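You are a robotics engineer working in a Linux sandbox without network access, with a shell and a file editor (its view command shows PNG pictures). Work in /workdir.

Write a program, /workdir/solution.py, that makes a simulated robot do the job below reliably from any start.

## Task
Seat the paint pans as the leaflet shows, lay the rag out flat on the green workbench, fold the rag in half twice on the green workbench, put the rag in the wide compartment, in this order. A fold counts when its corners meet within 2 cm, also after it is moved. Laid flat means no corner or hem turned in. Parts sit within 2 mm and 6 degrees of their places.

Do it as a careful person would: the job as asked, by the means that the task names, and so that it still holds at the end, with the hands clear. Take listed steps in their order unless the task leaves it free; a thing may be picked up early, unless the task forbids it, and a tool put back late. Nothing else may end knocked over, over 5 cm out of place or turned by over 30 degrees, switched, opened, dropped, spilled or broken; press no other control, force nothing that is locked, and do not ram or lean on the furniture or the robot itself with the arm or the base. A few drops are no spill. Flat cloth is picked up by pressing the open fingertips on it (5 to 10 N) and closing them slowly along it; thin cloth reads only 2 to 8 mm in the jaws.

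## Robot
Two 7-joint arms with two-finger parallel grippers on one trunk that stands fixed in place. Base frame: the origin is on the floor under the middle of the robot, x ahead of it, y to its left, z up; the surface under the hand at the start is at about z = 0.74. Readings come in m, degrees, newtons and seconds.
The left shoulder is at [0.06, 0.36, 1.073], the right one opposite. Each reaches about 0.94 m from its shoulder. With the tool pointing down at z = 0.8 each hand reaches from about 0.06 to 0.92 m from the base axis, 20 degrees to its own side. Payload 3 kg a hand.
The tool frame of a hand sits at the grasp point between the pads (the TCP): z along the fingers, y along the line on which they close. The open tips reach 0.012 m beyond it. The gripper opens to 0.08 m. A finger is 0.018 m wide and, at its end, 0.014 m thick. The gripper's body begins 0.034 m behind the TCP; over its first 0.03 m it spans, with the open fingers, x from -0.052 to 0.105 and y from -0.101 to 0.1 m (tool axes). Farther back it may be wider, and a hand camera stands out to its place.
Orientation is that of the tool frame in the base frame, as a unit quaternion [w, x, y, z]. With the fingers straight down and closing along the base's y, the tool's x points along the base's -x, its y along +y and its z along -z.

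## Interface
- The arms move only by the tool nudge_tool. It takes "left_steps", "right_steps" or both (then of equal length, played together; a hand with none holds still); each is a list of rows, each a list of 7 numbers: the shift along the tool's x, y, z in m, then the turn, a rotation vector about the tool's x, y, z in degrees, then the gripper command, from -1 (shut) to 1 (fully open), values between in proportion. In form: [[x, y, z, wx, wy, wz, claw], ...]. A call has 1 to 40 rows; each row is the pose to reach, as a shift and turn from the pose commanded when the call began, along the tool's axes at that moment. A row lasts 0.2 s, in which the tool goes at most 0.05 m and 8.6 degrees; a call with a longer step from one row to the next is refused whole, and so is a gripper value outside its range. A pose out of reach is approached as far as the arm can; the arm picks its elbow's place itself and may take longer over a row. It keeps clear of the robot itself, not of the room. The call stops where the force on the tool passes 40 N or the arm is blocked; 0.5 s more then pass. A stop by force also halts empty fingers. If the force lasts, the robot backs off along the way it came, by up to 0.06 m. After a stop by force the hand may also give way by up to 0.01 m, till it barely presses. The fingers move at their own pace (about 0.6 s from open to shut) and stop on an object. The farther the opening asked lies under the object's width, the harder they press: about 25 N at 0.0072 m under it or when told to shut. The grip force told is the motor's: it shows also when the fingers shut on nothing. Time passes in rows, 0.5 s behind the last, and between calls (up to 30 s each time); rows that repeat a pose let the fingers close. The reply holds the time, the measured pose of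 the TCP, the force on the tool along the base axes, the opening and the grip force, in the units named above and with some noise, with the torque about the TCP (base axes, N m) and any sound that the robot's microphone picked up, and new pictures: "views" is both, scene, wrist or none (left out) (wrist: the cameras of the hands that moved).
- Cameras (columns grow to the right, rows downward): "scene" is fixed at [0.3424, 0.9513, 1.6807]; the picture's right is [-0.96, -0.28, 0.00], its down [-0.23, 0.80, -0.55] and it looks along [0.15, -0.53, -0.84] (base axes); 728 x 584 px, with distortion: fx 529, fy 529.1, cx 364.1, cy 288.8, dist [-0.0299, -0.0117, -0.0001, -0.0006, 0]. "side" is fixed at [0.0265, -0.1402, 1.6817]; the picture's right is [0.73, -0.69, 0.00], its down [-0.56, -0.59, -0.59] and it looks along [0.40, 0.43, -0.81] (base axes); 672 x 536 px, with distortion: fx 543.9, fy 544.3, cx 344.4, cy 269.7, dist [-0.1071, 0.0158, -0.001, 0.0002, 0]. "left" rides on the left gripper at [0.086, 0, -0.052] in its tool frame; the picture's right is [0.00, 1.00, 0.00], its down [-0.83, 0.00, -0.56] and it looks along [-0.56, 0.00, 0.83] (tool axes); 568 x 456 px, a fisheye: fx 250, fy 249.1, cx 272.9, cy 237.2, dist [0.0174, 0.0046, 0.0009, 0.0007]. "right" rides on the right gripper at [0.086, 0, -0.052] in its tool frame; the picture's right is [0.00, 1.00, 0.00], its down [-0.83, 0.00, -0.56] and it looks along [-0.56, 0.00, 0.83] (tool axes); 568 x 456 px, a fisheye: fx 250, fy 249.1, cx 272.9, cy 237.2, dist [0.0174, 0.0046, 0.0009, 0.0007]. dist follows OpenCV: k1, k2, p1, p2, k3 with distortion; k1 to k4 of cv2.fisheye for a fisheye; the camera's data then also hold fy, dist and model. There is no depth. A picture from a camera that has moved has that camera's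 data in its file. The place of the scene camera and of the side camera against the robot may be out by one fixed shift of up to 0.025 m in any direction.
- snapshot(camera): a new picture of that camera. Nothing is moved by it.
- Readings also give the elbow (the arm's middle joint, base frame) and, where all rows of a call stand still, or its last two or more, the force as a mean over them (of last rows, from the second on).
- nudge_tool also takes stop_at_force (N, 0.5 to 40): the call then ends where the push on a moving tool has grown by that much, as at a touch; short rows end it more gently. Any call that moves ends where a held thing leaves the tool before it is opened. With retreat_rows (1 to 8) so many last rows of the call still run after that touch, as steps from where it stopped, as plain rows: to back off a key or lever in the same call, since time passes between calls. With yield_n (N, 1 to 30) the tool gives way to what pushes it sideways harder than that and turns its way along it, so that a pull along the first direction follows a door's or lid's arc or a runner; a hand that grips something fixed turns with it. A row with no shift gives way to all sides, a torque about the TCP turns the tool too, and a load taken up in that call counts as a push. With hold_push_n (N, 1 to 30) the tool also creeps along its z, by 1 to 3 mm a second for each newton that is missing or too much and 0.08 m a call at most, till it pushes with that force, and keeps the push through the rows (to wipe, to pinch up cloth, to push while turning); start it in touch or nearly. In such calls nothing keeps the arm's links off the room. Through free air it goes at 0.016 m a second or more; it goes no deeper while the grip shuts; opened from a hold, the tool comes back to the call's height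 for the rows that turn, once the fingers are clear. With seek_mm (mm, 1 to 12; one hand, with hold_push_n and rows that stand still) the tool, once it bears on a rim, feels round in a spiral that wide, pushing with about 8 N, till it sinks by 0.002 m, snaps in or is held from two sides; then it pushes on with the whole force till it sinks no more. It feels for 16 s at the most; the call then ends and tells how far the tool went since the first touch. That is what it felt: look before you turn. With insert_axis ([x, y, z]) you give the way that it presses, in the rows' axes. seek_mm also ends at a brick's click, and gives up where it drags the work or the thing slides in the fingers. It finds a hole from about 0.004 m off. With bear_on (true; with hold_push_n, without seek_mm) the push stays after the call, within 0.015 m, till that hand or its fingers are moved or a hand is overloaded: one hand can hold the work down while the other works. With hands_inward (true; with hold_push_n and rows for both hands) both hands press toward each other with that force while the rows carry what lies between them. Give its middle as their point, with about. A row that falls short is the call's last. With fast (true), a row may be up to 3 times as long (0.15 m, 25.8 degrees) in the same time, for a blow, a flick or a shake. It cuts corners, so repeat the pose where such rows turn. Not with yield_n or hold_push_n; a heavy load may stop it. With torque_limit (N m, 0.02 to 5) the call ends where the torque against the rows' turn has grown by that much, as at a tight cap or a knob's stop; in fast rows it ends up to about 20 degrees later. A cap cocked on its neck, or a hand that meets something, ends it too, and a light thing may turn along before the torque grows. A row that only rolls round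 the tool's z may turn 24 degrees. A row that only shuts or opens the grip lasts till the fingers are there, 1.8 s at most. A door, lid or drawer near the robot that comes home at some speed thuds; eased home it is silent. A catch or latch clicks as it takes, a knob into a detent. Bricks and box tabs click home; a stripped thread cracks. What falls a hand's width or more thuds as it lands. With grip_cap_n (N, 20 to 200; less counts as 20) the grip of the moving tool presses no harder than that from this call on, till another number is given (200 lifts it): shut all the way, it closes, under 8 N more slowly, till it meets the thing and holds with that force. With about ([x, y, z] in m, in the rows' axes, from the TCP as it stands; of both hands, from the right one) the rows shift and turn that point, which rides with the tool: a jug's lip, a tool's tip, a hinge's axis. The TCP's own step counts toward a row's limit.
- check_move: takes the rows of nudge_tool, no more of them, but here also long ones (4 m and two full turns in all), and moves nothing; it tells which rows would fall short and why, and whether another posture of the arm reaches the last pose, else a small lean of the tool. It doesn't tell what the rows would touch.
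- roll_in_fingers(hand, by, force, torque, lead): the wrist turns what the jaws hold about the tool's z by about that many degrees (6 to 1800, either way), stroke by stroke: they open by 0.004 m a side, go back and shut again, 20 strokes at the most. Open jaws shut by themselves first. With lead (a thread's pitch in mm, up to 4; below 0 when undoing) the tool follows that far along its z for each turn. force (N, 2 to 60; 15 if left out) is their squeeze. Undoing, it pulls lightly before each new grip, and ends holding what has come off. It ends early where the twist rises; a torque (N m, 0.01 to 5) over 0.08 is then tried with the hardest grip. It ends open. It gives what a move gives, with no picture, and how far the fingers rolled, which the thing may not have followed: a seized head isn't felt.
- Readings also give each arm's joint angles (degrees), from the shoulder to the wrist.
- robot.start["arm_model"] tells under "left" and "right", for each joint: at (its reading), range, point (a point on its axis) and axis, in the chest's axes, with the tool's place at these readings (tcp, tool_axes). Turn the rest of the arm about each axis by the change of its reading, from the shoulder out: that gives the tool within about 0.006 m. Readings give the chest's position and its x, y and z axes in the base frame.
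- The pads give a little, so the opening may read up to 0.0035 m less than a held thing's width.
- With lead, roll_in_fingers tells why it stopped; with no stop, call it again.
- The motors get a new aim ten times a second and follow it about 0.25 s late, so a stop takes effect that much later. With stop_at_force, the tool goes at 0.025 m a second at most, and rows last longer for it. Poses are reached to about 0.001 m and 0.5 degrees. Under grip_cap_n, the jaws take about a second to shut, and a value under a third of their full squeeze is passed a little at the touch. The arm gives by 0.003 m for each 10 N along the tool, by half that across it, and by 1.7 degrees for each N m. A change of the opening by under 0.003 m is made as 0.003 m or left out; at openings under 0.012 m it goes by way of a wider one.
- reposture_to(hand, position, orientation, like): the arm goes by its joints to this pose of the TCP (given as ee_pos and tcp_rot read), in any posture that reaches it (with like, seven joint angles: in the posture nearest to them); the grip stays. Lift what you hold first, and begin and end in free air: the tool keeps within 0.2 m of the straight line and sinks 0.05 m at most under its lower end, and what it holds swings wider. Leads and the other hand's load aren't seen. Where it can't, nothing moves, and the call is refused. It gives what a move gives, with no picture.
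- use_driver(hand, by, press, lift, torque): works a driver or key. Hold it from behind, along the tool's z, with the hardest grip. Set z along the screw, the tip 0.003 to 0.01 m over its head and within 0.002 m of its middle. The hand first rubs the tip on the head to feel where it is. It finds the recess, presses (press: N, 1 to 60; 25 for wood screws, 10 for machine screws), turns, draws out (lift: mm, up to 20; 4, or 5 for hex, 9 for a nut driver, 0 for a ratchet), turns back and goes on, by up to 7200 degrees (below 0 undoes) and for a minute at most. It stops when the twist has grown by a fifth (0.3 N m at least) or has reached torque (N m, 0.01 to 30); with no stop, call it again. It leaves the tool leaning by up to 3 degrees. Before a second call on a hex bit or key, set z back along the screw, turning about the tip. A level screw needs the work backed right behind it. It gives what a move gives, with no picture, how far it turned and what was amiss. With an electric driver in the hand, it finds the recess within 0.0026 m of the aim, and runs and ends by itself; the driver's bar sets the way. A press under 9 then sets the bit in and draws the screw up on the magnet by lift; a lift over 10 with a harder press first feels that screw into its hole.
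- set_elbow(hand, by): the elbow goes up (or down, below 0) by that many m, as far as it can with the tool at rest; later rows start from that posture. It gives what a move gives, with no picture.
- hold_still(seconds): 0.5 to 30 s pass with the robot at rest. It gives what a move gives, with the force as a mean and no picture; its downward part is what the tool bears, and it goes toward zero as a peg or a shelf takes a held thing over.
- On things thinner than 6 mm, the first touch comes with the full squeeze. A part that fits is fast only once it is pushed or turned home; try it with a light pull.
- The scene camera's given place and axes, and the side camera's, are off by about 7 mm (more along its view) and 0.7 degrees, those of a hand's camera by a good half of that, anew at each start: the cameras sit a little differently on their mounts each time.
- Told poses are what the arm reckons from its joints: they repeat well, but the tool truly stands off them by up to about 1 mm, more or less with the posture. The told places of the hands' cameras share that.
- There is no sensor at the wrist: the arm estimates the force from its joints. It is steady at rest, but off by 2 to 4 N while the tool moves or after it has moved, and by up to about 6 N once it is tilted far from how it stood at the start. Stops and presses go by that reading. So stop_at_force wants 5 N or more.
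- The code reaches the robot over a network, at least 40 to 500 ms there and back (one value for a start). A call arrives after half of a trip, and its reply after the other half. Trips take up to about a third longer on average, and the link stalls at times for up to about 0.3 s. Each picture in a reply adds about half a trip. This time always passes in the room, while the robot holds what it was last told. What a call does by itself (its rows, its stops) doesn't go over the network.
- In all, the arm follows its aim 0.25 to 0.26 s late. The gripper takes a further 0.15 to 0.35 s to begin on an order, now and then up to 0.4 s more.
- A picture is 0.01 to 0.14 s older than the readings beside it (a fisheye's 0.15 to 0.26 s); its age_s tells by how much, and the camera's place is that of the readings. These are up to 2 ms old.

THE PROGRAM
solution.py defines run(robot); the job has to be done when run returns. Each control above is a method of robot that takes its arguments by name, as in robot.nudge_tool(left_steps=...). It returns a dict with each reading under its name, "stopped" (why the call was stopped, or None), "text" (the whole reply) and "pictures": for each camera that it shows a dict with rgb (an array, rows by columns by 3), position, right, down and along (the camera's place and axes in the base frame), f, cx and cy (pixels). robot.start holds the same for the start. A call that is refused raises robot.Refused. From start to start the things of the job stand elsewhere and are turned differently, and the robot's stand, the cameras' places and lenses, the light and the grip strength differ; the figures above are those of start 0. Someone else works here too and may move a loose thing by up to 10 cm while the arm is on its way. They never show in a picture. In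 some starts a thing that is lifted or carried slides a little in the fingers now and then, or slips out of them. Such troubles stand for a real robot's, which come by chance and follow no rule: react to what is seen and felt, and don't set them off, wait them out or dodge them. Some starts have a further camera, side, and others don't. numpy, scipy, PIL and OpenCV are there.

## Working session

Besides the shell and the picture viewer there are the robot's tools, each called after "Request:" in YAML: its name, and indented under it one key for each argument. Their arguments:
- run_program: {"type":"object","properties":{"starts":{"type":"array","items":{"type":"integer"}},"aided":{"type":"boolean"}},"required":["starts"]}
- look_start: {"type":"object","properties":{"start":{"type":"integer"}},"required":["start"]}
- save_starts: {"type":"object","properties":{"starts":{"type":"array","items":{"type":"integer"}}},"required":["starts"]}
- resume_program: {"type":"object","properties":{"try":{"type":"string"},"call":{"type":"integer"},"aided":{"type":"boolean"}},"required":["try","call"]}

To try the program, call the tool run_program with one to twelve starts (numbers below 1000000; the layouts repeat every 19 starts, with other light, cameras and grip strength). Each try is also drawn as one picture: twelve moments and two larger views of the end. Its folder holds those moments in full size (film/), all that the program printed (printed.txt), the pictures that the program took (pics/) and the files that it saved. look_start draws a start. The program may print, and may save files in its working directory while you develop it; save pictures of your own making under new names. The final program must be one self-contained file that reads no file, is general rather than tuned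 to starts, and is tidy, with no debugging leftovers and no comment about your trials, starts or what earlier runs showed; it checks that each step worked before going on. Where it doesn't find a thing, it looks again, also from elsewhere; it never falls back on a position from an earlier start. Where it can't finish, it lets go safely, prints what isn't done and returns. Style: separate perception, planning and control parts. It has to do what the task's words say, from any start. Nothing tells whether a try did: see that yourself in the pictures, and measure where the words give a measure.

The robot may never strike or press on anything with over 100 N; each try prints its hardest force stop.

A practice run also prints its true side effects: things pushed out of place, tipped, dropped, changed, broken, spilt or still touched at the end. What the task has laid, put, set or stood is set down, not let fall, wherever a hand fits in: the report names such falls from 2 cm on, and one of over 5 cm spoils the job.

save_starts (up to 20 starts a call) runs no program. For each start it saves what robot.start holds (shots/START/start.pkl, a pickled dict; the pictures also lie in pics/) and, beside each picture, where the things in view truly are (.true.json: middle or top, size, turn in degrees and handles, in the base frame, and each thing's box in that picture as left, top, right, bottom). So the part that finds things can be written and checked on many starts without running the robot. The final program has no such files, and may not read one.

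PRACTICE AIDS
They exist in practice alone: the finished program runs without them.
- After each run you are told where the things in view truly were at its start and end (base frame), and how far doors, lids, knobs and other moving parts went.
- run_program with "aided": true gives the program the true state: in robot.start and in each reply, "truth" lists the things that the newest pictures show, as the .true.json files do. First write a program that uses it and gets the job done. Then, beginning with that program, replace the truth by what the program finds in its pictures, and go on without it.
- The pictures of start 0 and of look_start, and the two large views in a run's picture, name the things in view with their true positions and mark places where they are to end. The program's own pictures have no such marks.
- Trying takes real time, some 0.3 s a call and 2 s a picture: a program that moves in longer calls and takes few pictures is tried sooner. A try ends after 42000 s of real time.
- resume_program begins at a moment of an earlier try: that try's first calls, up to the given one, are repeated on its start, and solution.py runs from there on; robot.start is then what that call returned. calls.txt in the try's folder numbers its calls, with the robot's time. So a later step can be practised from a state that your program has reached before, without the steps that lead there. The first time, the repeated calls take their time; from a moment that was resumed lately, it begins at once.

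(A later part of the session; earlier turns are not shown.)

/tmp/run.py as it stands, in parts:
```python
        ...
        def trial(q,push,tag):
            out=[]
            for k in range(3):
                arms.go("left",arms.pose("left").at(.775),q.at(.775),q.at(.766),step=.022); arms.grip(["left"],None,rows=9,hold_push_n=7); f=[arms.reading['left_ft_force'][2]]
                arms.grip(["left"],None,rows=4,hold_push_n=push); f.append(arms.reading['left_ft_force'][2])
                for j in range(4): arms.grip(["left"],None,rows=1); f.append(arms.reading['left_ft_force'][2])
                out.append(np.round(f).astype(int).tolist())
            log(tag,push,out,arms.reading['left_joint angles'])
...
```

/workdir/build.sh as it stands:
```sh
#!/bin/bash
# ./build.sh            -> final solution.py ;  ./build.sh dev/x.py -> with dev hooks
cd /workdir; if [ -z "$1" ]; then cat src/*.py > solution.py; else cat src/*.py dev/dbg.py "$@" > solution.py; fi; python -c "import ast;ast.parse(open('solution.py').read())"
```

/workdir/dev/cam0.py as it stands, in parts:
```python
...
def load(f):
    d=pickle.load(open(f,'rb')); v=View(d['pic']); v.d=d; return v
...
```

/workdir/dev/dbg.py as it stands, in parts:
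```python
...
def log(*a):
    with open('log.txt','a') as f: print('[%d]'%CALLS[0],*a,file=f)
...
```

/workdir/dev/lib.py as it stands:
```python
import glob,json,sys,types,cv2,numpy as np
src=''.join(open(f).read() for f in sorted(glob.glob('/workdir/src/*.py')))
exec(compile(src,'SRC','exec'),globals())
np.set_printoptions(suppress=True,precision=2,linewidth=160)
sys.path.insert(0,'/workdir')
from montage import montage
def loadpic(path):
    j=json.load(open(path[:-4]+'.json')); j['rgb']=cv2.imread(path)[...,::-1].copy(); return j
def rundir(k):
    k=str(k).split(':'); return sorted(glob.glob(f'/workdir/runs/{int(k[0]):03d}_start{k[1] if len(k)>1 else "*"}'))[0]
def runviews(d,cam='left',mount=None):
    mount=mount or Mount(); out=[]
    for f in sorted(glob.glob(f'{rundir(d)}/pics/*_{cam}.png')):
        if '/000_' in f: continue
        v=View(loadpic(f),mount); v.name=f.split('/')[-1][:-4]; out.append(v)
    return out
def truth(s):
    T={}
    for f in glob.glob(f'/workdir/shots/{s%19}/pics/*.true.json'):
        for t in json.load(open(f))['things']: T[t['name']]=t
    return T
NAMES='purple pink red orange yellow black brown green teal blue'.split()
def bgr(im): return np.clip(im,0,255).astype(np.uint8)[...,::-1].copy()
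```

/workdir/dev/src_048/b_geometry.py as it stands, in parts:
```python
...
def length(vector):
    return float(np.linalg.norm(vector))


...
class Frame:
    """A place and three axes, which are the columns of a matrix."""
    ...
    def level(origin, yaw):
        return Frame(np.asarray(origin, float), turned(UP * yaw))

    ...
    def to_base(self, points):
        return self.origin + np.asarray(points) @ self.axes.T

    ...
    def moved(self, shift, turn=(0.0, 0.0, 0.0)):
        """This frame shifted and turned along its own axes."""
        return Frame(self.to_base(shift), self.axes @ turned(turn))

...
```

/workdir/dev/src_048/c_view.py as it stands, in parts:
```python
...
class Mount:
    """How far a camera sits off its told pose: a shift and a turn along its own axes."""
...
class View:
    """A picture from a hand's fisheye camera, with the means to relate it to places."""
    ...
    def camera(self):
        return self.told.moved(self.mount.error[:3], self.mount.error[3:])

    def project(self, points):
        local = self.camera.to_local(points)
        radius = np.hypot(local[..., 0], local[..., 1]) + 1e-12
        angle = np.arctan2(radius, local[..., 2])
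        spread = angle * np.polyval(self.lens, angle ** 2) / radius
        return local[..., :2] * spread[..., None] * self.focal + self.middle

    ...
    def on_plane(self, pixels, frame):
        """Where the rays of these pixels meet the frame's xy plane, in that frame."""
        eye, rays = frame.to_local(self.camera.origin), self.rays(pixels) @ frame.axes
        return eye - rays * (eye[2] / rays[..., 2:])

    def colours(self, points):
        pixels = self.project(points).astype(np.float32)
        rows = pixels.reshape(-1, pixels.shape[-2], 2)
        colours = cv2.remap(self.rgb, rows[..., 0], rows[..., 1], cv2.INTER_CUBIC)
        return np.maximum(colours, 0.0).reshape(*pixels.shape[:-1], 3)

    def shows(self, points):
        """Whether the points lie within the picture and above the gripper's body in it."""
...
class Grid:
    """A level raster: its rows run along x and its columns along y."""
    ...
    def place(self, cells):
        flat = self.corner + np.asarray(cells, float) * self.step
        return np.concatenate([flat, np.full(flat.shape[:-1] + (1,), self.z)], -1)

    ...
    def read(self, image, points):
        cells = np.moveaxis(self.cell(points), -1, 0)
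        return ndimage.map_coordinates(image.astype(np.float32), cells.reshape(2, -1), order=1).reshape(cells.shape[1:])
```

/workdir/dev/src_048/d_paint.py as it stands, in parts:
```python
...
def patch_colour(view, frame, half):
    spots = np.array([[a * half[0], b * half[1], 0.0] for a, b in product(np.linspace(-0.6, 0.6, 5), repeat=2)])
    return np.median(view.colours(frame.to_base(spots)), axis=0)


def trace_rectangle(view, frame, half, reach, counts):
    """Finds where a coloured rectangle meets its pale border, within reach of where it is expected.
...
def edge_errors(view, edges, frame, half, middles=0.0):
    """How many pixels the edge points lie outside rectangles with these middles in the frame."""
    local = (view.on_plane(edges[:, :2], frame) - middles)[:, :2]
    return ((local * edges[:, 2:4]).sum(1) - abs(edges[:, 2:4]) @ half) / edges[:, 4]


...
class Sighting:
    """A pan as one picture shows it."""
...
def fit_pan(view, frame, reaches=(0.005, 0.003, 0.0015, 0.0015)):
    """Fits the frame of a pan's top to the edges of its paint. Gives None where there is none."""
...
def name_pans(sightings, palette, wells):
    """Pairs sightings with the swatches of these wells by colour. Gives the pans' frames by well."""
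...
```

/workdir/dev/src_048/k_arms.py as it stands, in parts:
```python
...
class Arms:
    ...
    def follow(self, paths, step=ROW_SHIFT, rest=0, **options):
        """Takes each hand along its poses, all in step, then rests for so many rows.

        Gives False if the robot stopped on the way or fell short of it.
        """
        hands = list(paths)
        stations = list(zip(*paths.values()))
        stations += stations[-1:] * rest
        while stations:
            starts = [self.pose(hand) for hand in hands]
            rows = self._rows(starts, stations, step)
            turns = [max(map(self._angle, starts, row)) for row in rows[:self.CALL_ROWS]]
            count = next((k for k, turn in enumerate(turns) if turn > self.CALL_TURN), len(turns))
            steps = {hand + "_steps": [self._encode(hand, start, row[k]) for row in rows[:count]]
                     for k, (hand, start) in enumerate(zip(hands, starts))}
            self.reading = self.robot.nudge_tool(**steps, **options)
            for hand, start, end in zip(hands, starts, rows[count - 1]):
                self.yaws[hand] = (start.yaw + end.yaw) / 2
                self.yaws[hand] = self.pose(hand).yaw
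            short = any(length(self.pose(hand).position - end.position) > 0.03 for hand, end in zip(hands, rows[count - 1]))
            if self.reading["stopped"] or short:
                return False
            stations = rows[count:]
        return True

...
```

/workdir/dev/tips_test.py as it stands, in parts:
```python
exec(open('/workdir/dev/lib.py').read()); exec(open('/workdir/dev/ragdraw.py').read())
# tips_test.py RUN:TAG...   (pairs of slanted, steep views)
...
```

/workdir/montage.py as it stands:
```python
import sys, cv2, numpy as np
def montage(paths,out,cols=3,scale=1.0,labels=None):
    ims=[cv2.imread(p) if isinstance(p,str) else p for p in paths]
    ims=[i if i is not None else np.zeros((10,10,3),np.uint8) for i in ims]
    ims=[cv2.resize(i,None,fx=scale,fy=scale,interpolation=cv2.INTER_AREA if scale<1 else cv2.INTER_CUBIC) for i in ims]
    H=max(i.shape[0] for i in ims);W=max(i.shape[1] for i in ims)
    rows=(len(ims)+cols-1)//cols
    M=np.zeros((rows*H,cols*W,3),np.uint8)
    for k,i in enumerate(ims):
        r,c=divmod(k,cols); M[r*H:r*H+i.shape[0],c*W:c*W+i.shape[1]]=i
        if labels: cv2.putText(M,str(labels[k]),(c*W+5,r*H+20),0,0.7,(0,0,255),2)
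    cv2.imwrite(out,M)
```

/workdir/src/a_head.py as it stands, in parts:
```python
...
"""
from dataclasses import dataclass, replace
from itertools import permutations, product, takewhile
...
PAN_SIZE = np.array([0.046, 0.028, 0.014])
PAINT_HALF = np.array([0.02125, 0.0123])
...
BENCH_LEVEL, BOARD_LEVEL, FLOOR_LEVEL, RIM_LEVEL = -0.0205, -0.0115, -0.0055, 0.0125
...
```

```bash
cd /workdir && for s in 85 88; do echo "## $s"; grep -E -B1 "FORCE" runs/070_start$s/log.txt | grep -v "^--" | sed -E 's/the force on the tool passed its limit//; s/nudge_tool//; s/\(the readings//' | cut -c1-250; done
```

```text
## 85
[303]    stopped: in row 1 (left hand):  at 69 N 
[303]    FORCE  {'hold_push_n': 7, 'grip_cap_n': 60} [('left', [0.3829, 0.1955, 0.7544], [0.4, -0.3, -1.5], [18.6, 19.7, 2.6, 158.3, -23.8, 2.4, -0.8]), ('right', [0.5735, 0.003, 0.7544], [2.6, 1.7, 0.0], [4.0, 49.5, 32.1, 104.7, -41.0, 37.8, -73.8])
[390]    stopped: in row 1 (left hand):  at 48 N 
[390]    FORCE  {'hold_push_n': 7, 'grip_cap_n': 60} [('left', [0.4754, 0.2943, 0.754], [-0.7, -0.5, 1.9], [-4.3, 23.9, 8.4, 148.5, -22.5, 8.3, -17.4]), ('right', [0.6491, 0.097, 0.7548], [0.7, 1.9, 0.4], [21.8, 63.9, 23.2, 70.1, -27.2, 51.3, -80.5])
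## 88
[284]    stopped: in row 8 (left hand):  at 72 N 
[284]    FORCE  {'hold_push_n': 7} [('left', [0.4223, 0.2313, 0.7544], [-1.9, 0.5, 1.2], [8.0, 21.3, 5.8, 154.5, -24.8, 4.6, -18.4]), ('right', [0.576, -0.0046, 0.7547], [1.6, -2.5, -0.3], [28.6, 42.5, 5.8, 107.3, -8.3, 30.5, -76.0])]
[419]    stopped: in row 2 (left hand):  at 54 N 
[419]    FORCE  {'hold_push_n': 10} [('left', [0.4839, 0.2483, 0.754], [-2.0, -0.3, 2.6], [2.6, 25.1, 8.2, 145.2, -20.9, 10.7, -59.6]), ('right', [0.483, -0.0872, 0.7546], [0.7, -1.1, -0.5], [32.4, 29.7, 0.4, 134.0, -0.5, 16.2, -56.7])]
[427]    stopped: in row 9 (left hand):  at 57 N 
[427]    FORCE  {'hold_push_n': 7} [('left', [0.4885, 0.2927, 0.7545], [0.7, 0.1, -0.9], [-6.3, 24.9, 10.3, 145.8, -24.9, 10.6, -63.7]), ('right', [0.4835, 0.0027, 0.7545], [-0.3, -1.5, -0.6], [36.1, 34.9, 3.9, 123.0, -5.4, 22.2, -44.7])]
[479]    stopped: in row 9 (left hand):  at 51 N 
[479]    FORCE  {'hold_push_n': 7} [('left', [0.4853, 0.2941, 0.7534], [-0.9, 0.7, 4.7], [19.8, 24.5, -7.3, 146.9, 17.0, 9.2, -94.1]), ('right', [0.4843, 0.0064, 0.7546], [-0.5, -1.2, -0.8], [1.8, 43.9, 35.9, 119.1, -48.5, 32.6, -16.4])]
[488]    stopped: in row 2 (left hand):  at 60 N 
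[488]    FORCE  {'hold_push_n': 10} [('left', [0.4839, 0.2522, 0.7536], [0.1, 0.1, 6.5], [24.5, 24.9, -6.8, 145.7, 17.6, 10.0, -89.3]), ('right', [0.4825, -0.109, 0.7769], [-0.8, -0.5, -0.3], [-12.3, 32.8, 36.9, 134.0, -47.0, 26.3, -26.0])]
[491]    stopped: in row 4 (left hand):  at 57 N 
[491]    FORCE  {'hold_push_n': 10} [('left', [0.4842, 0.2685, 0.7544], [-0.9, 0.1, 0.2], [22.2, 24.5, -6.6, 146.3, 17.2, 9.9, -91.2]), ('right', [0.4834, -0.1088, 0.7769], [1.0, -1.7, -1.9], [-11.9, 32.8, 36.5, 133.9, -46.6, 26.2, -26.2])]
```

```bash
cd /workdir
sed -n 150,245p src/m_pans.py; grep -n "black" runs/070_start86/log.txt | cut -c1-150 | head -8
```

```text
            self.pans.update(seen)
            if well in seen and seen[well].origin[2] > seat[2] + 0.002:
                break
        return False

    def shows_seated(self, view, well):
        pan = fit_pan(view, seat_frame(self.tray, well), (0.002, 0.0015, 0.0015))
        if pan is None or not is_seated(pan, self.tray, well):
            return False
        colour = patch_colour(view, pan, PAINT_HALF)
        return self.palette.distance(colour, well) < 32 and not self.palette.is_wood(colour)

    # Handling.

    def seat(self, well):
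        for _ in range(7):
            if well not in self.pans:
                self.survey(well)
            if well not in self.pans:
                break
            index = self.choose_pan(well)
            grasp, held = self.pick(index)
            if held is None:
                continue
            if index != well or not grasp.direct:
                self.park(index, held)
            elif self.insert(well, held):
                self.seated.add(well)
                self.pans.pop(well, None)
                return

    def grasp_for(self, index, barred=(), favoured=None):
        others = [pan for k, pan in self.pans.items() if k != index] + [seat_frame(self.tray, k) for k in self.seated]
        obstacles = set_blocks(self.tray, self.board) + [pan_block(pan) for pan in others]
        shoulder = self.arms.shoulders[self.hand]
        return plan_pan_grasp(self.pans[index], obstacles, shoulder, self.well_yaw + 70, barred, favoured)

    def choose_pan(self, well):
        """The pan for this well if there is room to take it, else a neighbour that is in its way."""
        distances = {k: length(pan.origin - self.pans[well].origin) for k, pan in self.pans.items()}
        for index in sorted(distances, key=distances.get):
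            grasp = self.grasp_for(index) if distances[index] < 0.065 else None
            if grasp is not None and grasp.room > 0.0015:
                return index
        return well

    def approach(self, index):
        """Hovers over a pan and looks at it till the planned grasp is borne out. Gives it, or None."""
        arms, hand = self.arms, self.hand
        barred, looked_from = [], None
        for _ in range(6):
            grasp = self.grasp_for(index, barred, looked_from)
            if grasp is None:
                break
            hover = grasp.pose.backed(0.045)
            if looked_from is not None and arms.is_at(hand, hover, 0.015, 7):
                return grasp
            if not self.travel(hover):
                barred.append(hover)
                continue
            seen = self.named(spot_pans(arms.look(hand), self.tray, self.pans[index].origin, 0.1))
            if index not in seen:
                above = viewpoint(self.pans[index].origin, self.well_yaw + 90, 25, 0.18)
                seen = self.named(spot_pans(self.view_from(above), self.tray, self.pans[index].origin, 0.15))
            if index not in seen:
                break
            self.pans.update(seen)
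            looked_from = hover
        del self.pans[index]
        return None

    def pick(self, index):
        """Takes a pan. Gives the grasp and the pan's frame in the tool, which is None after a miss."""
        arms, hand = self.arms, self.hand
        grasp = self.approach(index)
        if grasp is None:
            return None, None
        arms.go(hand, grasp.pose.backed(0.03), grasp.pose.backed(0.015), rest=1)
        if arms.go(hand, grasp.pose, step=0.005, stop_at_force=9):
            arms.grip([hand], 0.0)
            if abs(arms.width(hand) - grasp.width + 0.001) < 0.003:
                held = arms.pose(hand).frame.inverse().carrying(self.pans.pop(index))
                arms.go(hand, grasp.pose.backed(0.03).opened(0.0), step=0.02)
                return grasp, replace(held, origin=held.origin * [1, 0, 1])
            arms.grip([hand], grasp.pose.opening)
        arms.go(hand, grasp.pose.backed(0.045), step=0.02)
        del self.pans[index]
        return grasp, None

    def carry(self, goal):
        """Brings the held pan to a pose. Tells whether it is still between the fingers."""
        self.travel(goal)
        if self.arms.width(self.hand) > 0.01:
            return True
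        self.pans.clear()
        return False
26:[150] pick black [378 737 766] yaw -2 lean [-0.  0.] w46 d True room 4.8 [-1.26 -0.24 -0.83] tilt 0 t 246.0
47:[250]   seated black False None box [-1.94 -4.89  0.25]
48:[252]   seated black False None box [-2.09 -5.61 -0.57]
53:[262] pick black None   t 412.1
54:[262]   MISS black 0.08
56:[272] pick black None   t 431.8
57:[272]   MISS black 0.08
60:[296]   seated black False None box [-2.03 -4.97  0.53]
```

```bash
cd /workdir && sed -n 26,30p runs/070_start86/log.txt | cut -c1-170; echo ...; sed -n 46,66p runs/070_start86/log.txt | cut -c1-130; echo "## 80"; grep -n -A2 "pick pink" runs/070_start80/log.txt | cut -c1-150 | head -24; sed -n 261,300p src/m_pans.py | tail -32
```

```text
[150] pick black [378 737 766] yaw -2 lean [-0.  0.] w46 d True room 4.8 [-1.26 -0.24 -0.83] tilt 0 t 246.0
[155]    stopped: in row 8 (left hand): the held thing left the tool; the commanded pose is now the 
[155] TRAVEL FAILED [531 359 812] yaw -89 lean [ 0. -0.]
[155]   LOST 0.0
[177] survey (5,) [6, 7, 8, 9]
...
[250]   seated purple False None box [-1.94 -4.89  0.25]
[250]   seated black False None box [-1.94 -4.89  0.25]
[252]   seated black False None box [-2.09 -5.61 -0.57]
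[252]   seated brown False [-0.75  0.23 -2.53] tilt 0.6 box [-2.09 -5.61 -0.57]
[252]   seated green False None box [-2.09 -5.61 -0.57]
[252]   seated teal False None box [-2.09 -5.61 -0.57]
[258] survey (5,) [5]
[262] pick black None   t 412.1
[262]   MISS black 0.08
[268] survey (5,) [5]
[272] pick black None   t 431.8
[272]   MISS black 0.08
[294] survey (5,) []
[296]   seated purple False None box [-2.03 -4.97  0.53]
[296]   seated black False None box [-2.03 -4.97  0.53]
[298]   seated black False None box [-2.06 -5.61 -0.38]
[298]   seated brown False [ 0.76  1.2  -0.29] tilt 1.2 box [-2.06 -5.61 -0.38]
[298]   seated blue False None box [-2.06 -5.61 -0.38]
[304] survey (5,) [5]
[308] pick black None   t 495.0
[308]   MISS black 0.08
## 80
6:[37] pick pink [346 384 767] yaw 1 lean [10.  0.] w46 d True room 4.8 [-0.69  0.03 -0.46] tilt 0 t 69.0
7-[42]    stopped: in row 7 (left hand): the held thing left the tool; the commanded pose is now the 
8-[42] TRAVEL FAILED [633 394 813] yaw -90 lean [  0. -10.]
        arms, hand = self.arms, self.hand
        for attempt in range(4):
            if not self.carry(carrying_pose(held, seat_frame(self.tray, well), self.well_yaw).shifted(UP * 0.04)):
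                return False
            view = arms.look(hand)
            sag = measure_sag(view, arms.pose(hand).frame.carrying(held))
            if sag > 0.0012:
                held = held.moved(-UP * sag)
            if self.track_tray(view) and self.lower_into(well, held, feel=attempt > 0):
                break
        self.let_go()
        return self.inspect_well(well)

    def lower_into(self, well, held, feel):
        """Goes down as far as the fingers allow, feeling for the well if asked to. Tells whether the pan is in."""
        arms, hand = self.arms, self.hand
        pose = carrying_pose(held, seat_frame(self.tray, well), self.well_yaw)
        rim = pose.position[2] - FLOOR_LEVEL
        lowest = pose.position[2] + max(0.001, self.tray.origin[2] + self.FINGERTIP_GAP - fingertip_height(pose))
        inside = max(lowest + 0.0008, rim - 0.0022)
        arms.go(hand, pose.at(rim + 0.01), step=0.02, rest=1)
        for height in (0.005, 0.003, 0.002):
            arms.slide(hand, at_height(pose.position, rim + height), rest=1)
            if length((arms.pose(hand).position - pose.position)[:2]) < 0.0003:
                break
        arms.slide(hand, at_height(pose.position, lowest), step=0.003, stop_at_force=7)
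        if not feel or arms.pose(hand).position[2] < inside:
            return arms.pose(hand).position[2] < inside
        arms.grip([hand], 0.0, hold_push_n=5, seek_mm=3)
        place = arms.pose(hand).position
        arms.slide(hand, at_height(place, max(lowest, place[2] + 0.001)))
        return place[2] < inside
```

```bash
cd /workdir && sed -n '9,200p' runs/070_start80/log.txt | grep -E "survey|pink|MISS" | cut -c1-110 | head -14; sed -n 60,166p src/g_plan_paint.py | grep -v '^\s*$' | sed -n 10,75p; ls runs/070_start80/pics | tail -3;  ls runs/070_start86/pics | tail -3
```

```text
[50]   seated pink False None box [ 0.42  0.07 -0.95]
[52]   seated pink False None box [ 0.64  0.42 -0.22]
[54]   seated pink False None box [ 0.39  0.1  -0.18]
[76] survey (1,) [2, 3, 4, 5, 6, 7, 8, 9]
[235]   seated pink False None box [ 0.73 -0.33 -0.01]
[237]   seated pink False None box [0.84 0.28 0.01]
[259] survey (1,) []
[261]   seated pink False None box [ 0.59 -0.28  0.29]
[263]   seated pink False None box [0.45 0.33 0.07]
[285] survey (1,) []
[287]   seated pink False None box [ 0.42 -0.25 -0.04]
[289]   seated pink False None box [0.46 0.19 0.11]
    """Grasps of a pan with their drawbacks, the clearance aside.
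    The hand closes along one of the pan's axes and may swing about it. Swung away from the
    shoulder, it reaches pans for which the elbow would have to bend too far.
    """
    for by_ends, half_turn in product((True, False), (0, 180)):
        square = pan.moved(np.zeros(3), UP * (half_turn + 90 * by_ends)).moved(np.zeros(3), (0, 180, 0))
        width = PAN_SIZE[0 if by_ends else 1]
        upright = np.degrees(np.arctan2(-square.axes[2, 0], -square.axes[2, 2]))
        for swing in {0.0, *np.round(upright + np.array([0, 10, -10, 18, -18, 25, -25]))}:
            tool = square.moved(np.zeros(3), (0, swing, 0))
            pose = Pose.of(tool, easy_yaw)
            reach = length((pose.backed(WRIST_LENGTH).position - shoulder)[:2])
            if abs(pose.yaw - easy_yaw) > 135 or reach < 0.27:
                continue
            direct = by_ends and abs(swing) < 13
            drawback = (0.0013 * (not direct) + 0.035 * max(0.0, 0.33 - reach) + 1.5e-5 * abs(swing)
                        + 0.6e-5 * tool.tilt + 4e-6 * abs(pose.yaw - easy_yaw))
            slides = (0.0, 0.004, -0.004) if by_ends else (0.0, 0.006, -0.006, 0.012, -0.012)
            for slack, offset, slide, overlap in product((0.01, 0.006), (0, 0.0015, -0.0015), slides, (0.008, 0.0055)):
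                tips = square.to_base((slide, offset, overlap - 0.004 * abs(np.sin(np.radians(swing)))))
                extra = 0.2 * abs(offset) + 0.12 * abs(slide) + 0.3 * (0.008 - overlap) + 0.01 * (0.01 - slack)
                yield (drawback + extra, width, direct,
                       replace(pose, position=tips - TIP_REACH * tool.axes[:, 2], opening=width + slack))
def settled(pan):
    """A pan's frame without the small tilts that are noise, or that the jaws take out."""
    if pan.tilt < 5.5:
        return Frame.level(pan.origin, pan.yaw)
    rise = np.degrees(np.arcsin(pan.axes[2, 0]))
    return pan.moved(np.zeros(3), (0, rise, 0)) if abs(rise) < 11 else pan
def turned_alike(a, b):
    return abs(a.yaw - b.yaw) < 20 and length(np.subtract(a.lean, b.lean)) < 5
def plan_pan_grasp(pan, obstacles, shoulder, easy_yaw, barred=(), favoured=None):
    """The best grasp of a pan. Grasps turned like a barred pose are out; like the favoured one, preferred."""
    blocks = [pan_block(pan)] + [block for block in obstacles if block.distance(pan.origin) < 0.14]
    options = [(drawback - 0.003 * (favoured is not None and turned_alike(pose, favoured)), width, direct, pose)
               for drawback, width, direct, pose in pan_grasp_options(pan, shoulder, easy_yaw)
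               if not any(turned_alike(pose, bad) for bad in barred)]
    best = None
    for drawback, width, direct, pose in sorted(options, key=lambda option: option[0]):
        if best is not None and best.score >= -drawback:
            break
        room = clearance(pose, blocks)
        score = -drawback - 0.5 * max(0.0, 0.003 - room) - 4 * max(0.0, 0.002 - room)
        if best is None or score > best.score:
            best = PanGrasp(pose, width, direct, room, score)
    return best
def fingertip_height(pose):
    """The height of the lowest corner of the fingers, with a pan between them."""
    return float(pose.frame.to_base(hand_points(PAN_SIZE[0]))[:, 2].min())
def carrying_pose(held, goal, near_yaw):
    """The pose that puts a pan, whose frame in the tool is held, on goal, either way round."""
    poses = [Pose.of(goal.moved(np.zeros(3), UP * turn).carrying(held.inverse()), near_yaw) for turn in (0, 180)]
    return min(poses, key=lambda pose: abs(pose.yaw - near_yaw))
def seat_frame(tray, well):
    """The frame of a pan that sits in this well."""
    return tray.moved(at_height(WELLS[well], FLOOR_LEVEL + PAN_SIZE[2]))
def is_over_tray(pan, tray):
    place = tray.to_local(pan.origin)[:2]
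    return bool((place > TRAY_LOW - 0.01).all() and (place < TRAY_HIGH + 0.01).all())
def is_seated(pan, tray, well):
    offset = seat_frame(tray, well).to_local(pan.origin)
    twist = wrapped(pan.yaw - tray.yaw, period=180)
    return length(offset[:2]) < 0.003 and offset[2] < 0.0016 and abs(twist) < 3 and pan.tilt < 6.5
def parking_frame(tray, others):
    """A free place for a pan on the floor of the wide compartment."""
    places = [tray.moved(COMPARTMENT_MIDDLE + [-0.015, y, PAN_SIZE[2]]) for y in (0.0, -0.055, 0.055)]
329_left.png
331_left.json
331_left.png
371_left.png
374_left.json
374_left.png
```

```bash
cd /workdir && cat > dev/spot.py <<'E'
exec(open('/workdir/dev/lib.py').read())
# spot.py RUN:START x y z N  -> last N pictures showing the point best
import json
from PIL import Image
ims=[]
args=sys.argv[1:]
while args:
    run,x,y,z,n=args[:5]; args=args[5:]; P=np.array([float(x),float(y),float(z)]); c=[]
    for f in sorted(glob.glob(rundir(run)+'/pics/*_left.json'))[-40:]:
        d=json.load(open(f)); d['rgb']=np.array(Image.open(f[:-5]+'.png').convert('RGB')); v=View(d,Mount()); uv=v.project(P[None])[0]
        if 50<uv[0]<518 and 50<uv[1]<330: c.append((length(v.camera.origin-P),f,uv,d['rgb']))
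    for dist,f,uv,rgb in sorted(c,key=lambda t:t[0])[:int(n)]:
        u,w=map(int,uv); im=cv2.resize(rgb[w-50:w+50,u-50:u+50,::-1],None,fx=2.4,fy=2.4,interpolation=cv2.INTER_CUBIC); cv2.putText(im,f.split('/')[-1][:3],(3,14),0,.5,(255,255,255),1); ims.append(im)
montage(ims,'v/a.png',4,1)
E
./build.sh; python dev/spot.py 70:80 .433 .377 .756 4 70:86 .442 .513 .763 4; grep -h "truth\|upside\|tilt" -m1 runs/070_start80/printed.txt | head -2
```

```text
(no output)
```

View /workdir/v/a.png

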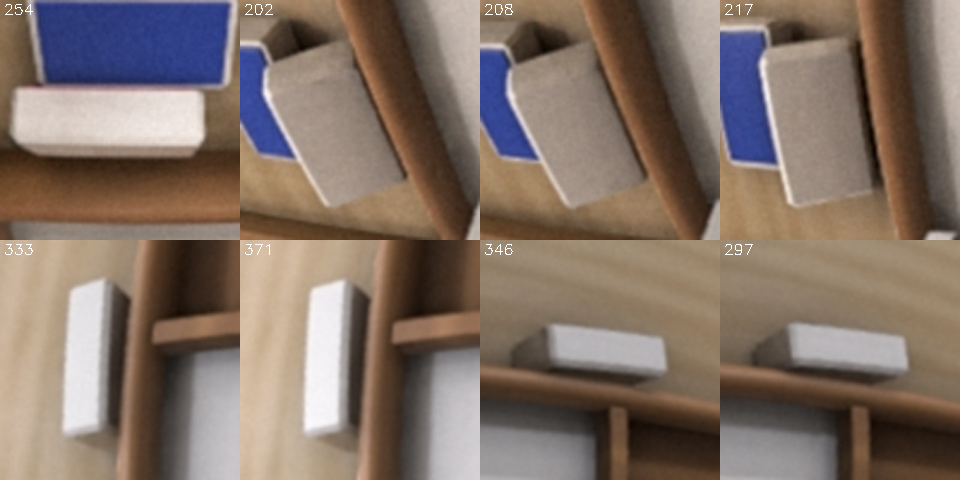

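```bash
cd /workdir
python - <<'E'
import glob,re
n=0;d=0;bad=[];ws=0
for f in sorted(glob.glob('runs/0*_start*/log.txt')):
    t=open(f).read()
    if t.count(' pick ')<8: continue
    p=t.split('== PANS')[0].split('bench [')[0]; k=p.count('held thing left'); n+=1; d+=k; ws+=k>0
    if k: bad.append(f.split('/')[1].replace('_start',':')+'x%d'%k)
print(n,'pan runs',ws,'with drops',d,'drops',bad)
E
grep -n "def \|^class " src/d_paint.py src/c_view.py | cut -c1-130
```

```text
32 pan runs 6 with drops 7 drops ['024:14x1', '024:8x1', '058:55x2', '070:80x1', '070:86x1', '070:90x1']
src/d_paint.py:10:def patch_colour(view, frame, half):
src/d_paint.py:15:def trace_rectangle(view, frame, half, reach, counts):
src/d_paint.py:50:def edge_errors(view, edges, frame, half, middles=0.0):
src/d_paint.py:56:def find_tray(view, z, near=None):
src/d_paint.py:78:def trace_swatches(view, tray, reach):
src/d_paint.py:84:def fit_traces(traces, tray, tolerance, calibrate=False):
src/d_paint.py:91:    def placed(change):
src/d_paint.py:94:    def errors(change):
src/d_paint.py:106:def fit_tray(view, tray, reaches=(0.005, 0.003, 0.0015)):
src/d_paint.py:113:def calibrate_on_tray(views, tray):
src/d_paint.py:129:def colour_distance(seen, swatch):
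src/d_paint.py:138:class Palette:
src/d_paint.py:141:    def __init__(self, views, tray):
src/d_paint.py:148:    def distance(self, colour, well):
src/d_paint.py:151:    def is_wood(self, colour):
src/d_paint.py:158:class Sighting:
src/d_paint.py:165:def fit_pan(view, frame, reaches=(0.005, 0.003, 0.0015, 0.0015)):
src/d_paint.py:170:    def errors(trial):
src/d_paint.py:185:def measure_sag(view, pan):
src/d_paint.py:196:def spot_pans(view, tray, middle, half):
src/d_paint.py:222:def name_pans(sightings, palette, wells):
src/c_view.py:7:class Mount:
src/c_view.py:10:    def __init__(self):
src/c_view.py:14:class View:
src/c_view.py:17:    def __init__(self, picture, mount):
src/c_view.py:27:    def camera(self):
src/c_view.py:30:    def project(self, points):
src/c_view.py:37:    def rays(self, pixels):
src/c_view.py:45:    def on_plane(self, pixels, frame):
src/c_view.py:50:    def colours(self, points):
src/c_view.py:56:    def shows(self, points):
src/c_view.py:66:class Grid:
src/c_view.py:69:    def __init__(self, middle, half, z, step):
src/c_view.py:74:    def points(self):
src/c_view.py:77:    def place(self, cells):
src/c_view.py:81:    def cell(self, points):
src/c_view.py:84:    def read(self, image, points):
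```

```bash
cd /workdir && sed -n '10,54p;151,221p' src/d_paint.py | grep -v '^\s*$'; sed -n 7,54p src/g_plan_paint.py | grep -v '^\s*$'; sed -n 84,125p src/b_geometry.py | grep -v '^\s*$' | head -28
```

```text
def patch_colour(view, frame, half):
    spots = np.array([[a * half[0], b * half[1], 0.0] for a, b in product(np.linspace(-0.6, 0.6, 5), repeat=2)])
    return np.median(view.colours(frame.to_base(spots)), axis=0)
def trace_rectangle(view, frame, half, reach, counts):
    """Finds where a coloured rectangle meets its pale border, within reach of where it is expected.
    Gives a row for each edge point: its pixel, its outward normal, and metres per pixel there.
    """
    inside = patch_colour(view, frame, half)
    weights = np.array([0.3, 0.59, 0.11])
    if inside @ weights > 110:
        weights = np.clip(inside.max() + 10 - inside, 1, None)
        weights = weights / weights.sum()
    offsets = np.linspace(-reach, reach, 61)
    step = offsets[1] - offsets[0]
    found = []
    for axis, side in product((0, 1), (1, -1)):
        normal, along = side * np.eye(3)[axis], np.eye(3)[1 - axis]
        feet = half[axis] * normal + np.linspace(-1, 1, counts[axis])[:, None] * (half[1 - axis] - 0.003) * along
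        lines = feet[:, None] + offsets[:, None] * normal
        shade = np.mean([view.colours(frame.to_base(lines + s * along)) for s in (-0.0007, 0, 0.0007)], 0) @ weights
        ends = view.project(frame.to_base(lines[len(lines) // 2, [0, -1]]))
        scale = 2 * reach / max(length(ends[1] - ends[0]), 1.0)
        slope = ndimage.gaussian_filter1d(shade, 0.7 * scale / step, order=1, mode="nearest") * scale / step
        for foot, values, rise, seen in zip(feet, shade, slope, view.shows(frame.to_base(feet))):
            peaks = np.flatnonzero((rise[1:-1] > rise[:-2]) & (rise[1:-1] >= rise[2:])
                                   & (rise[1:-1] > max(5.0, 0.5 * rise.max()))) + 1
            if not seen or not len(peaks):
                continue
            contrast = values - inside @ weights
            if abs(contrast[:peaks[0]]).min() < 30 and contrast[peaks[0]:].max() > 28:
                before, peak, after = rise[peaks[0] - 1:peaks[0] + 2]
                offset = offsets[peaks[0]] + step * (before - after) / (2 * (before - 2 * peak + after))
                edge = foot + (offset + BLOOM * scale) * normal
                found.append([*view.project(frame.to_base(edge)), *normal[:2], scale])
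    return np.array(found).reshape(-1, 5)
def edge_errors(view, edges, frame, half, middles=0.0):
    """How many pixels the edge points lie outside rectangles with these middles in the frame."""
    local = (view.on_plane(edges[:, :2], frame) - middles)[:, :2]
    return ((local * edges[:, 2:4]).sum(1) - abs(edges[:, 2:4]) @ half) / edges[:, 4]
    def is_wood(self, colour):
        likest = min(self.swatches, key=lambda swatch: colour_distance(colour, swatch))
        return (colour_distance(colour, self.wood) < 14
                and length(unit(colour) - unit(self.wood)) < length(unit(colour) - unit(likest)))
@dataclass(frozen=True)
class Sighting:
    """A pan as one picture shows it."""
    frame: Frame
    colour: np.ndarray
    distance: float
def fit_pan(view, frame, reaches=(0.005, 0.003, 0.0015, 0.0015)):
    """Fits the frame of a pan's top to the edges of its paint. Gives None where there is none."""
    freedom = np.array([0.02, 0.02, 0.01, 25, 25, 20])
    change = np.zeros(6)
    def errors(trial):
        return edge_errors(view, edges, frame.moved(trial[:3], trial[3:]), PAINT_HALF)
    for reach in reaches:
        edges = trace_rectangle(view, frame.moved(change[:3], change[3:]), PAINT_HALF, reach, (9, 13))
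        if len(edges) < 20:
            return None
        change = least_squares(lambda trial: np.concatenate([errors(trial), 0.6 * trial / freedom]), change,
                               x_scale=freedom, loss="cauchy", f_scale=300 * reach).x
    _, counts = np.unique(edges[abs(errors(change)) < 0.7, 2:4], axis=0, return_counts=True)
    if len(counts) < 4 or counts.min() < 3 or counts.sum() < 28:
        return None
    return frame.moved(change[:3], change[3:])
def measure_sag(view, pan):
    """How far a pan that is held by its ends has slid down from this frame, by its nearest edge."""
    edges = trace_rectangle(view, pan, PAINT_HALF, 0.009, (1, 13))
    near = edges[edges[:, 3] * pan.to_local(view.camera.origin)[1] > 0]
    if len(near) < 6:
        return 0.0
    sags = np.arange(-0.002, 0.008, 0.0001)
    misfits = [abs(np.median(edge_errors(view, near, pan.moved(-UP * sag), PAINT_HALF))) for sag in sags]
    return float(sags[np.argmin(misfits)])
def spot_pans(view, tray, middle, half):
    """Finds the pans about a place: evenly coloured rectangles of their size in a pale border."""
    grid = Grid(middle, half, tray.origin[2] + BOARD_LEVEL + PAN_SIZE[2], 0.0007)
    points = grid.points()
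    image = view.colours(points)
    offsets = view.camera.origin - points
    steep = view.shows(points) & (np.linalg.norm(offsets[..., :2], axis=-1) < 1.5 * offsets[..., 2])
    slope = np.max([ndimage.gaussian_gradient_magnitude(image[..., c], 1.2) for c in range(3)], axis=0)
    sightings = []
    for limit in (7.0, 3.5):
        even = cv2.morphologyEx(((slope < limit) & steep).astype(np.uint8), cv2.MORPH_OPEN, np.ones((7, 7)))
        for outline in cv2.findContours(even, cv2.RETR_LIST, cv2.CHAIN_APPROX_SIMPLE)[0]:
            box = cv2.minAreaRect(outline[..., ::-1].astype(np.float32))
            short, long = np.sort(box[1]) * grid.step
            if not (0.011 < short < 0.031 and 0.026 < long < 0.05 and cv2.contourArea(outline) > 0.72 * np.prod(box[1])):
                continue
            guess = Frame.level(grid.place(box[0]), box[2] + 90 * (box[1][1] > box[1][0]))
            if any(length((guess.origin - other.frame.origin)[:2]) < 0.018 for other in sightings):
                continue
            frame = fit_pan(view, guess)
            if frame is not None and frame.tilt < 45 and -0.016 < frame.origin[2] - grid.z < 0.025:
                sightings.append(Sighting(frame, patch_colour(view, frame, PAINT_HALF),
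                                          length(frame.origin - view.camera.origin)))
    return sightings
@dataclass(frozen=True)
class Block:
    """A box to keep clear of, between two corners in a frame."""
    frame: Frame
    low: np.ndarray
    high: np.ndarray
    def distance(self, points):
        local = self.frame.to_local(points)
        beyond = np.maximum(np.asarray(self.low) - local, local - np.asarray(self.high))
        return np.linalg.norm(np.maximum(beyond, 0), axis=-1) + np.minimum(beyond.max(-1), 0)
def pan_block(pan):
    return Block(pan, PAN_SIZE * [-0.5, -0.5, -1], PAN_SIZE * [0.5, 0.5, 0])
def set_blocks(tray, board):
    """The bench, the board with its rails, the box with its walls, and the tray."""
    (board_low, board_high), (low, high) = BOARD, BOX
    fixed = [((-1, -1, BENCH_LEVEL - 0.1), (1, 1, BENCH_LEVEL)), BOARD]
    for y in (board_low[1], board_high[1] - RAIL_WIDTH):
        fixed.append(((board_low[0], y, BOARD_LEVEL), (board_high[0], y + RAIL_WIDTH, RAIL_LEVEL)))
    loose = [(low, at_height(high, FLOOR_LEVEL)), (at_height(TRAY_LOW, FLOOR_LEVEL), at_height(TRAY_HIGH, 0.0))]
    for y in (low[1], TRAY_HIGH[1], high[1] - WALL):
        loose.append(((low[0], y, low[2]), (high[0], y + WALL, high[2])))
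    for x in (low[0], high[0] - WALL):
        loose.append(((x, low[1], low[2]), (x + WALL, high[1], high[2])))
    return [Block(board, *pair) for pair in fixed] + [Block(tray, *pair) for pair in loose]
def hand_points(opening):
    """Points on the fingers and on the face of the gripper's body, in the tool frame."""
    heights, thicknesses = np.transpose(FINGER_PROFILE)
    points = [(x, side * (opening / 2 + share * np.interp(height, heights, thicknesses)), TIP_REACH - height)
              for height in (0.0, 0.004, 0.009, 0.015, 0.02, 0.026, 0.031)
              for side in (1, -1) for share in (0.0, 0.33, 0.67, 1.0)
              for x in np.linspace(-0.5, 0.5, 4) * FINGER_WIDTH]
    points += [(x, y, TIP_REACH - heights[-1]) for xs, ys in BODY_SPANS
               for x in np.linspace(*xs, 4) for y in np.linspace(*ys, 9)]
    return np.array(points)
def clearance(pose, blocks):
    points = pose.frame.to_base(hand_points(pose.opening))
    return min(float(block.distance(points).min()) for block in blocks)
@dataclass(frozen=True)
class Pose:
    """A pose of a hand. At yaw 0 it closes along y and its camera looks along x.
    The yaw is not wrapped, so it also tells which way round the wrist has turned. The lean is
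    a level vector: the direction in which the top of the hand leans, and by how many degrees.
    An opening of None leaves the fingers as they are.
    """
    position: np.ndarray
    yaw: float
    lean: tuple = (0.0, 0.0)
    opening: float = None
    @staticmethod
    def of(frame, near_yaw, opening=None):
        back = -frame.axes[:, 2]
        lean = unit(back[:2]) * frame.tilt
        upright = turned([lean[1], -lean[0], 0.0]) @ frame.axes
        return Pose(frame.origin, wrapped(heading(-upright[:, 0]), near_yaw), lean, opening)
    @property
    def frame(self):
        upright = turned(UP * self.yaw) @ np.diag([-1.0, 1.0, -1.0])
        return Frame(np.asarray(self.position, float), turned([-self.lean[1], self.lean[0], 0.0]) @ upright)
    def shifted(self, shift):
        return replace(self, position=self.position + np.asarray(shift))
    def backed(self, distance):
        return self.shifted(-distance * self.frame.axes[:, 2])
    def at(self, z):
        return replace(self, position=at_height(self.position, z))
    def opened(self, opening):
```

```bash
cd /workdir && python - <<'E'
s=open('src/d_paint.py').read()
a=s.index('def spot_pans('); b=s.index('def name_pans(')
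s=s[:a]+'''def even_rectangles(view, tray, middle, half, narrowest):
    """The frames of evenly coloured patches about a place that might be faces of pans."""
    grid = Grid(middle, half, tray.origin[2] + BOARD_LEVEL + PAN_SIZE[2], 0.0007)
    points = grid.points()
    image = view.colours(points)
    offsets = view.camera.origin - points
    steep = view.shows(points) & (np.linalg.norm(offsets[..., :2], axis=-1) < 1.5 * offsets[..., 2])
    slope = np.max([ndimage.gaussian_gradient_magnitude(image[..., c], 1.2) for c in range(3)], axis=0)
    for limit in (7.0, 3.5):
        even = cv2.morphologyEx(((slope < limit) & steep).astype(np.uint8), cv2.MORPH_OPEN, np.ones((7, 7)))
        for outline in cv2.findContours(even, cv2.RETR_LIST, cv2.CHAIN_APPROX_SIMPLE)[0]:
            box = cv2.minAreaRect(outline[..., ::-1].astype(np.float32))
            short, long = np.sort(box[1]) * grid.step
            if narrowest < short < 0.031 and 0.026 < long < 0.052 and cv2.contourArea(outline) > 0.72 * np.prod(box[1]):
                yield Frame.level(grid.place(box[0]), box[2] + 90 * (box[1][1] > box[1][0]))


def spot_pans(view, tray, middle, half):
    """Finds the pans about a place: evenly coloured rectangles of their size in a pale border."""
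    sightings = []
    for guess in even_rectangles(view, tray, middle, half, 0.011):
        if any(length((guess.origin - other.frame.origin)[:2]) < 0.018 for other in sightings):
            continue
        frame = fit_pan(view, guess)
        if frame is not None and frame.tilt < 45 and -0.016 < frame.origin[2] - guess.origin[2] < 0.025:
            sightings.append(Sighting(frame, patch_colour(view, frame, PAINT_HALF), length(frame.origin - view.camera.origin)))
    return sightings


def spot_tipped_pans(view, tray, middle, half):
    """Finds pans that show a white face on top. Gives for each the frame of that face and the pan's size in it."""
    found, negative = [], view.negative()
    for guess in even_rectangles(view, tray, middle, half, 0.006):
        colour = patch_colour(view, guess, PAINT_HALF / 3)
        if colour.min() < max(90, 0.7 * colour.max()) or any(length((guess.origin - frame.origin)[:2]) < 0.02 for frame, _ in found):
            continue
        for size in (PAN_SIZE, PAN_SIZE[[0, 2, 1]]):
            ray = view.camera.origin - guess.origin
            frame = fit_pan(negative, guess.moved(guess.axes.T @ ray * (size[2] - PAN_SIZE[2]) / ray[2]), half=size[:2] / 2)
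            if frame is not None and frame.tilt < 45 and -0.016 < frame.origin[2] - guess.origin[2] < 0.04:
                found.append((frame, size))
                break
    return found


'''+s[b:]
s=s.replace('''def fit_pan(view, frame, reaches=(0.005, 0.003, 0.0015, 0.0015)):''','''def fit_pan(view, frame, reaches=(0.005, 0.003, 0.0015, 0.0015), half=PAINT_HALF):''')
s=s.replace("return edge_errors(view, edges, frame.moved(trial[:3], trial[3:]), PAINT_HALF)","return edge_errors(view, edges, frame.moved(trial[:3], trial[3:]), half)")
s=s.replace("trace_rectangle(view, frame.moved(change[:3], change[3:]), PAINT_HALF, reach, (9, 13))","trace_rectangle(view, frame.moved(change[:3], change[3:]), half, reach, (9, 13))")
open('src/d_paint.py','w').write(s)
s=open('src/c_view.py').read()
s=s.replace('''    def project(self, points):''','''    def negative(self):
        """The same view with light and dark exchanged."""
        view = copy(self)
        view.rgb = 255 - self.rgb
        return view

    def project(self, points):''')
open('src/c_view.py','w').write(s)
s=open('src/a_head.py').read()
s=s.replace("from dataclasses import","from copy import copy\nfrom dataclasses import")
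open('src/a_head.py','w').write(s)
E
grep -n "^BLOOM" -B1 src/*.py; cat > dev/tipped_test.py <<'E'
exec(open('/workdir/dev/lib.py').read())
import json
from PIL import Image
for run,P,first in (('70:80',(.433,.377,.756),250),('70:86',(.442,.513,.763),240)):
    tray=Frame.level([.547,.4305,.7605],0); out=[]; false=[]
    for f in sorted(glob.glob(rundir(run)+'/pics/*_left.json')):
        n=int(f.split('/')[-1][:3])
        if n<first+25: continue
        d=json.load(open(f)); d['rgb']=np.array(Image.open(f[:-5]+'.png').convert('RGB')); v=View(d,Mount())
        mid=v.on_plane(np.array([[273.,200.]]),tray)[0]; r=spot_tipped_pans(v,tray,tray.to_base(mid),.17)
        off=v.camera.origin-P; hit=[x for x in r if length(x[0].origin[:2]-P[:2])<.02]
        if length(off[:2])<1.2*off[2] and v.shows(np.array([P]))[0]: out.append('%d:%s'%(n,'-' if not hit else '%s y%.0f t%.0f w%.0f'%(np.round((hit[0][0].origin-P)*1e3).astype(int),hit[0][0].yaw,hit[0][0].tilt,hit[0][1][1]*1e3)))
        false+=['%d:%s w%.0f'%(n,np.round(x[0].origin*1e3).astype(int),x[1][1]*1e3) for x in r if length(x[0].origin[:2]-P[:2])>=.02]
    print(run,' '.join(out[:16])); print(' false',len(false),' '.join(false[:8]))
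E
./build.sh; python dev/tipped_test.py
```

```text
src/d_paint.py-6-
src/d_paint.py:7:BLOOM = 0.17  # pixels by which a pale area spreads into a dark one
70:80 277:[-4 -3  7] y89 t2 w28 279:- 286:- 288:[-13  12  23] y91 t9 w28 296:[-3 -4  5] y88 t4 w28 299:[-6  5 -8] y88 t1 w28 301:- 305:- 307:- 314:[-5 -5 -3] y88 t2 w28 316:[-12  10  21] y91 t11 w28 324:[-1 -2  3] y88 t3 w28 327:[-5  3 -6] y88 t0 w28 329:-
 false 3 275:[531 466 770] w28 303:[530 466 769] w28 331:[530 466 769] w28
70:86 272:[-10  -2   9] y98 t8 w14 281:[-8  0 10] y95 t11 w14 284:[-13   4   2] y92 t10 w14 288:- 290:[ 0 -4 11] y92 t4 w14 292:- 297:[-7  6 -3] y91 t16 w14 299:- 301:[-1 -3 13] y91 t6 w14 303:- 308:- 310:- 312:[-1 -3 14] y92 t5 w14 314:- 316:- 318:[-4  0  2] y91 t19 w14
 false 0 
```

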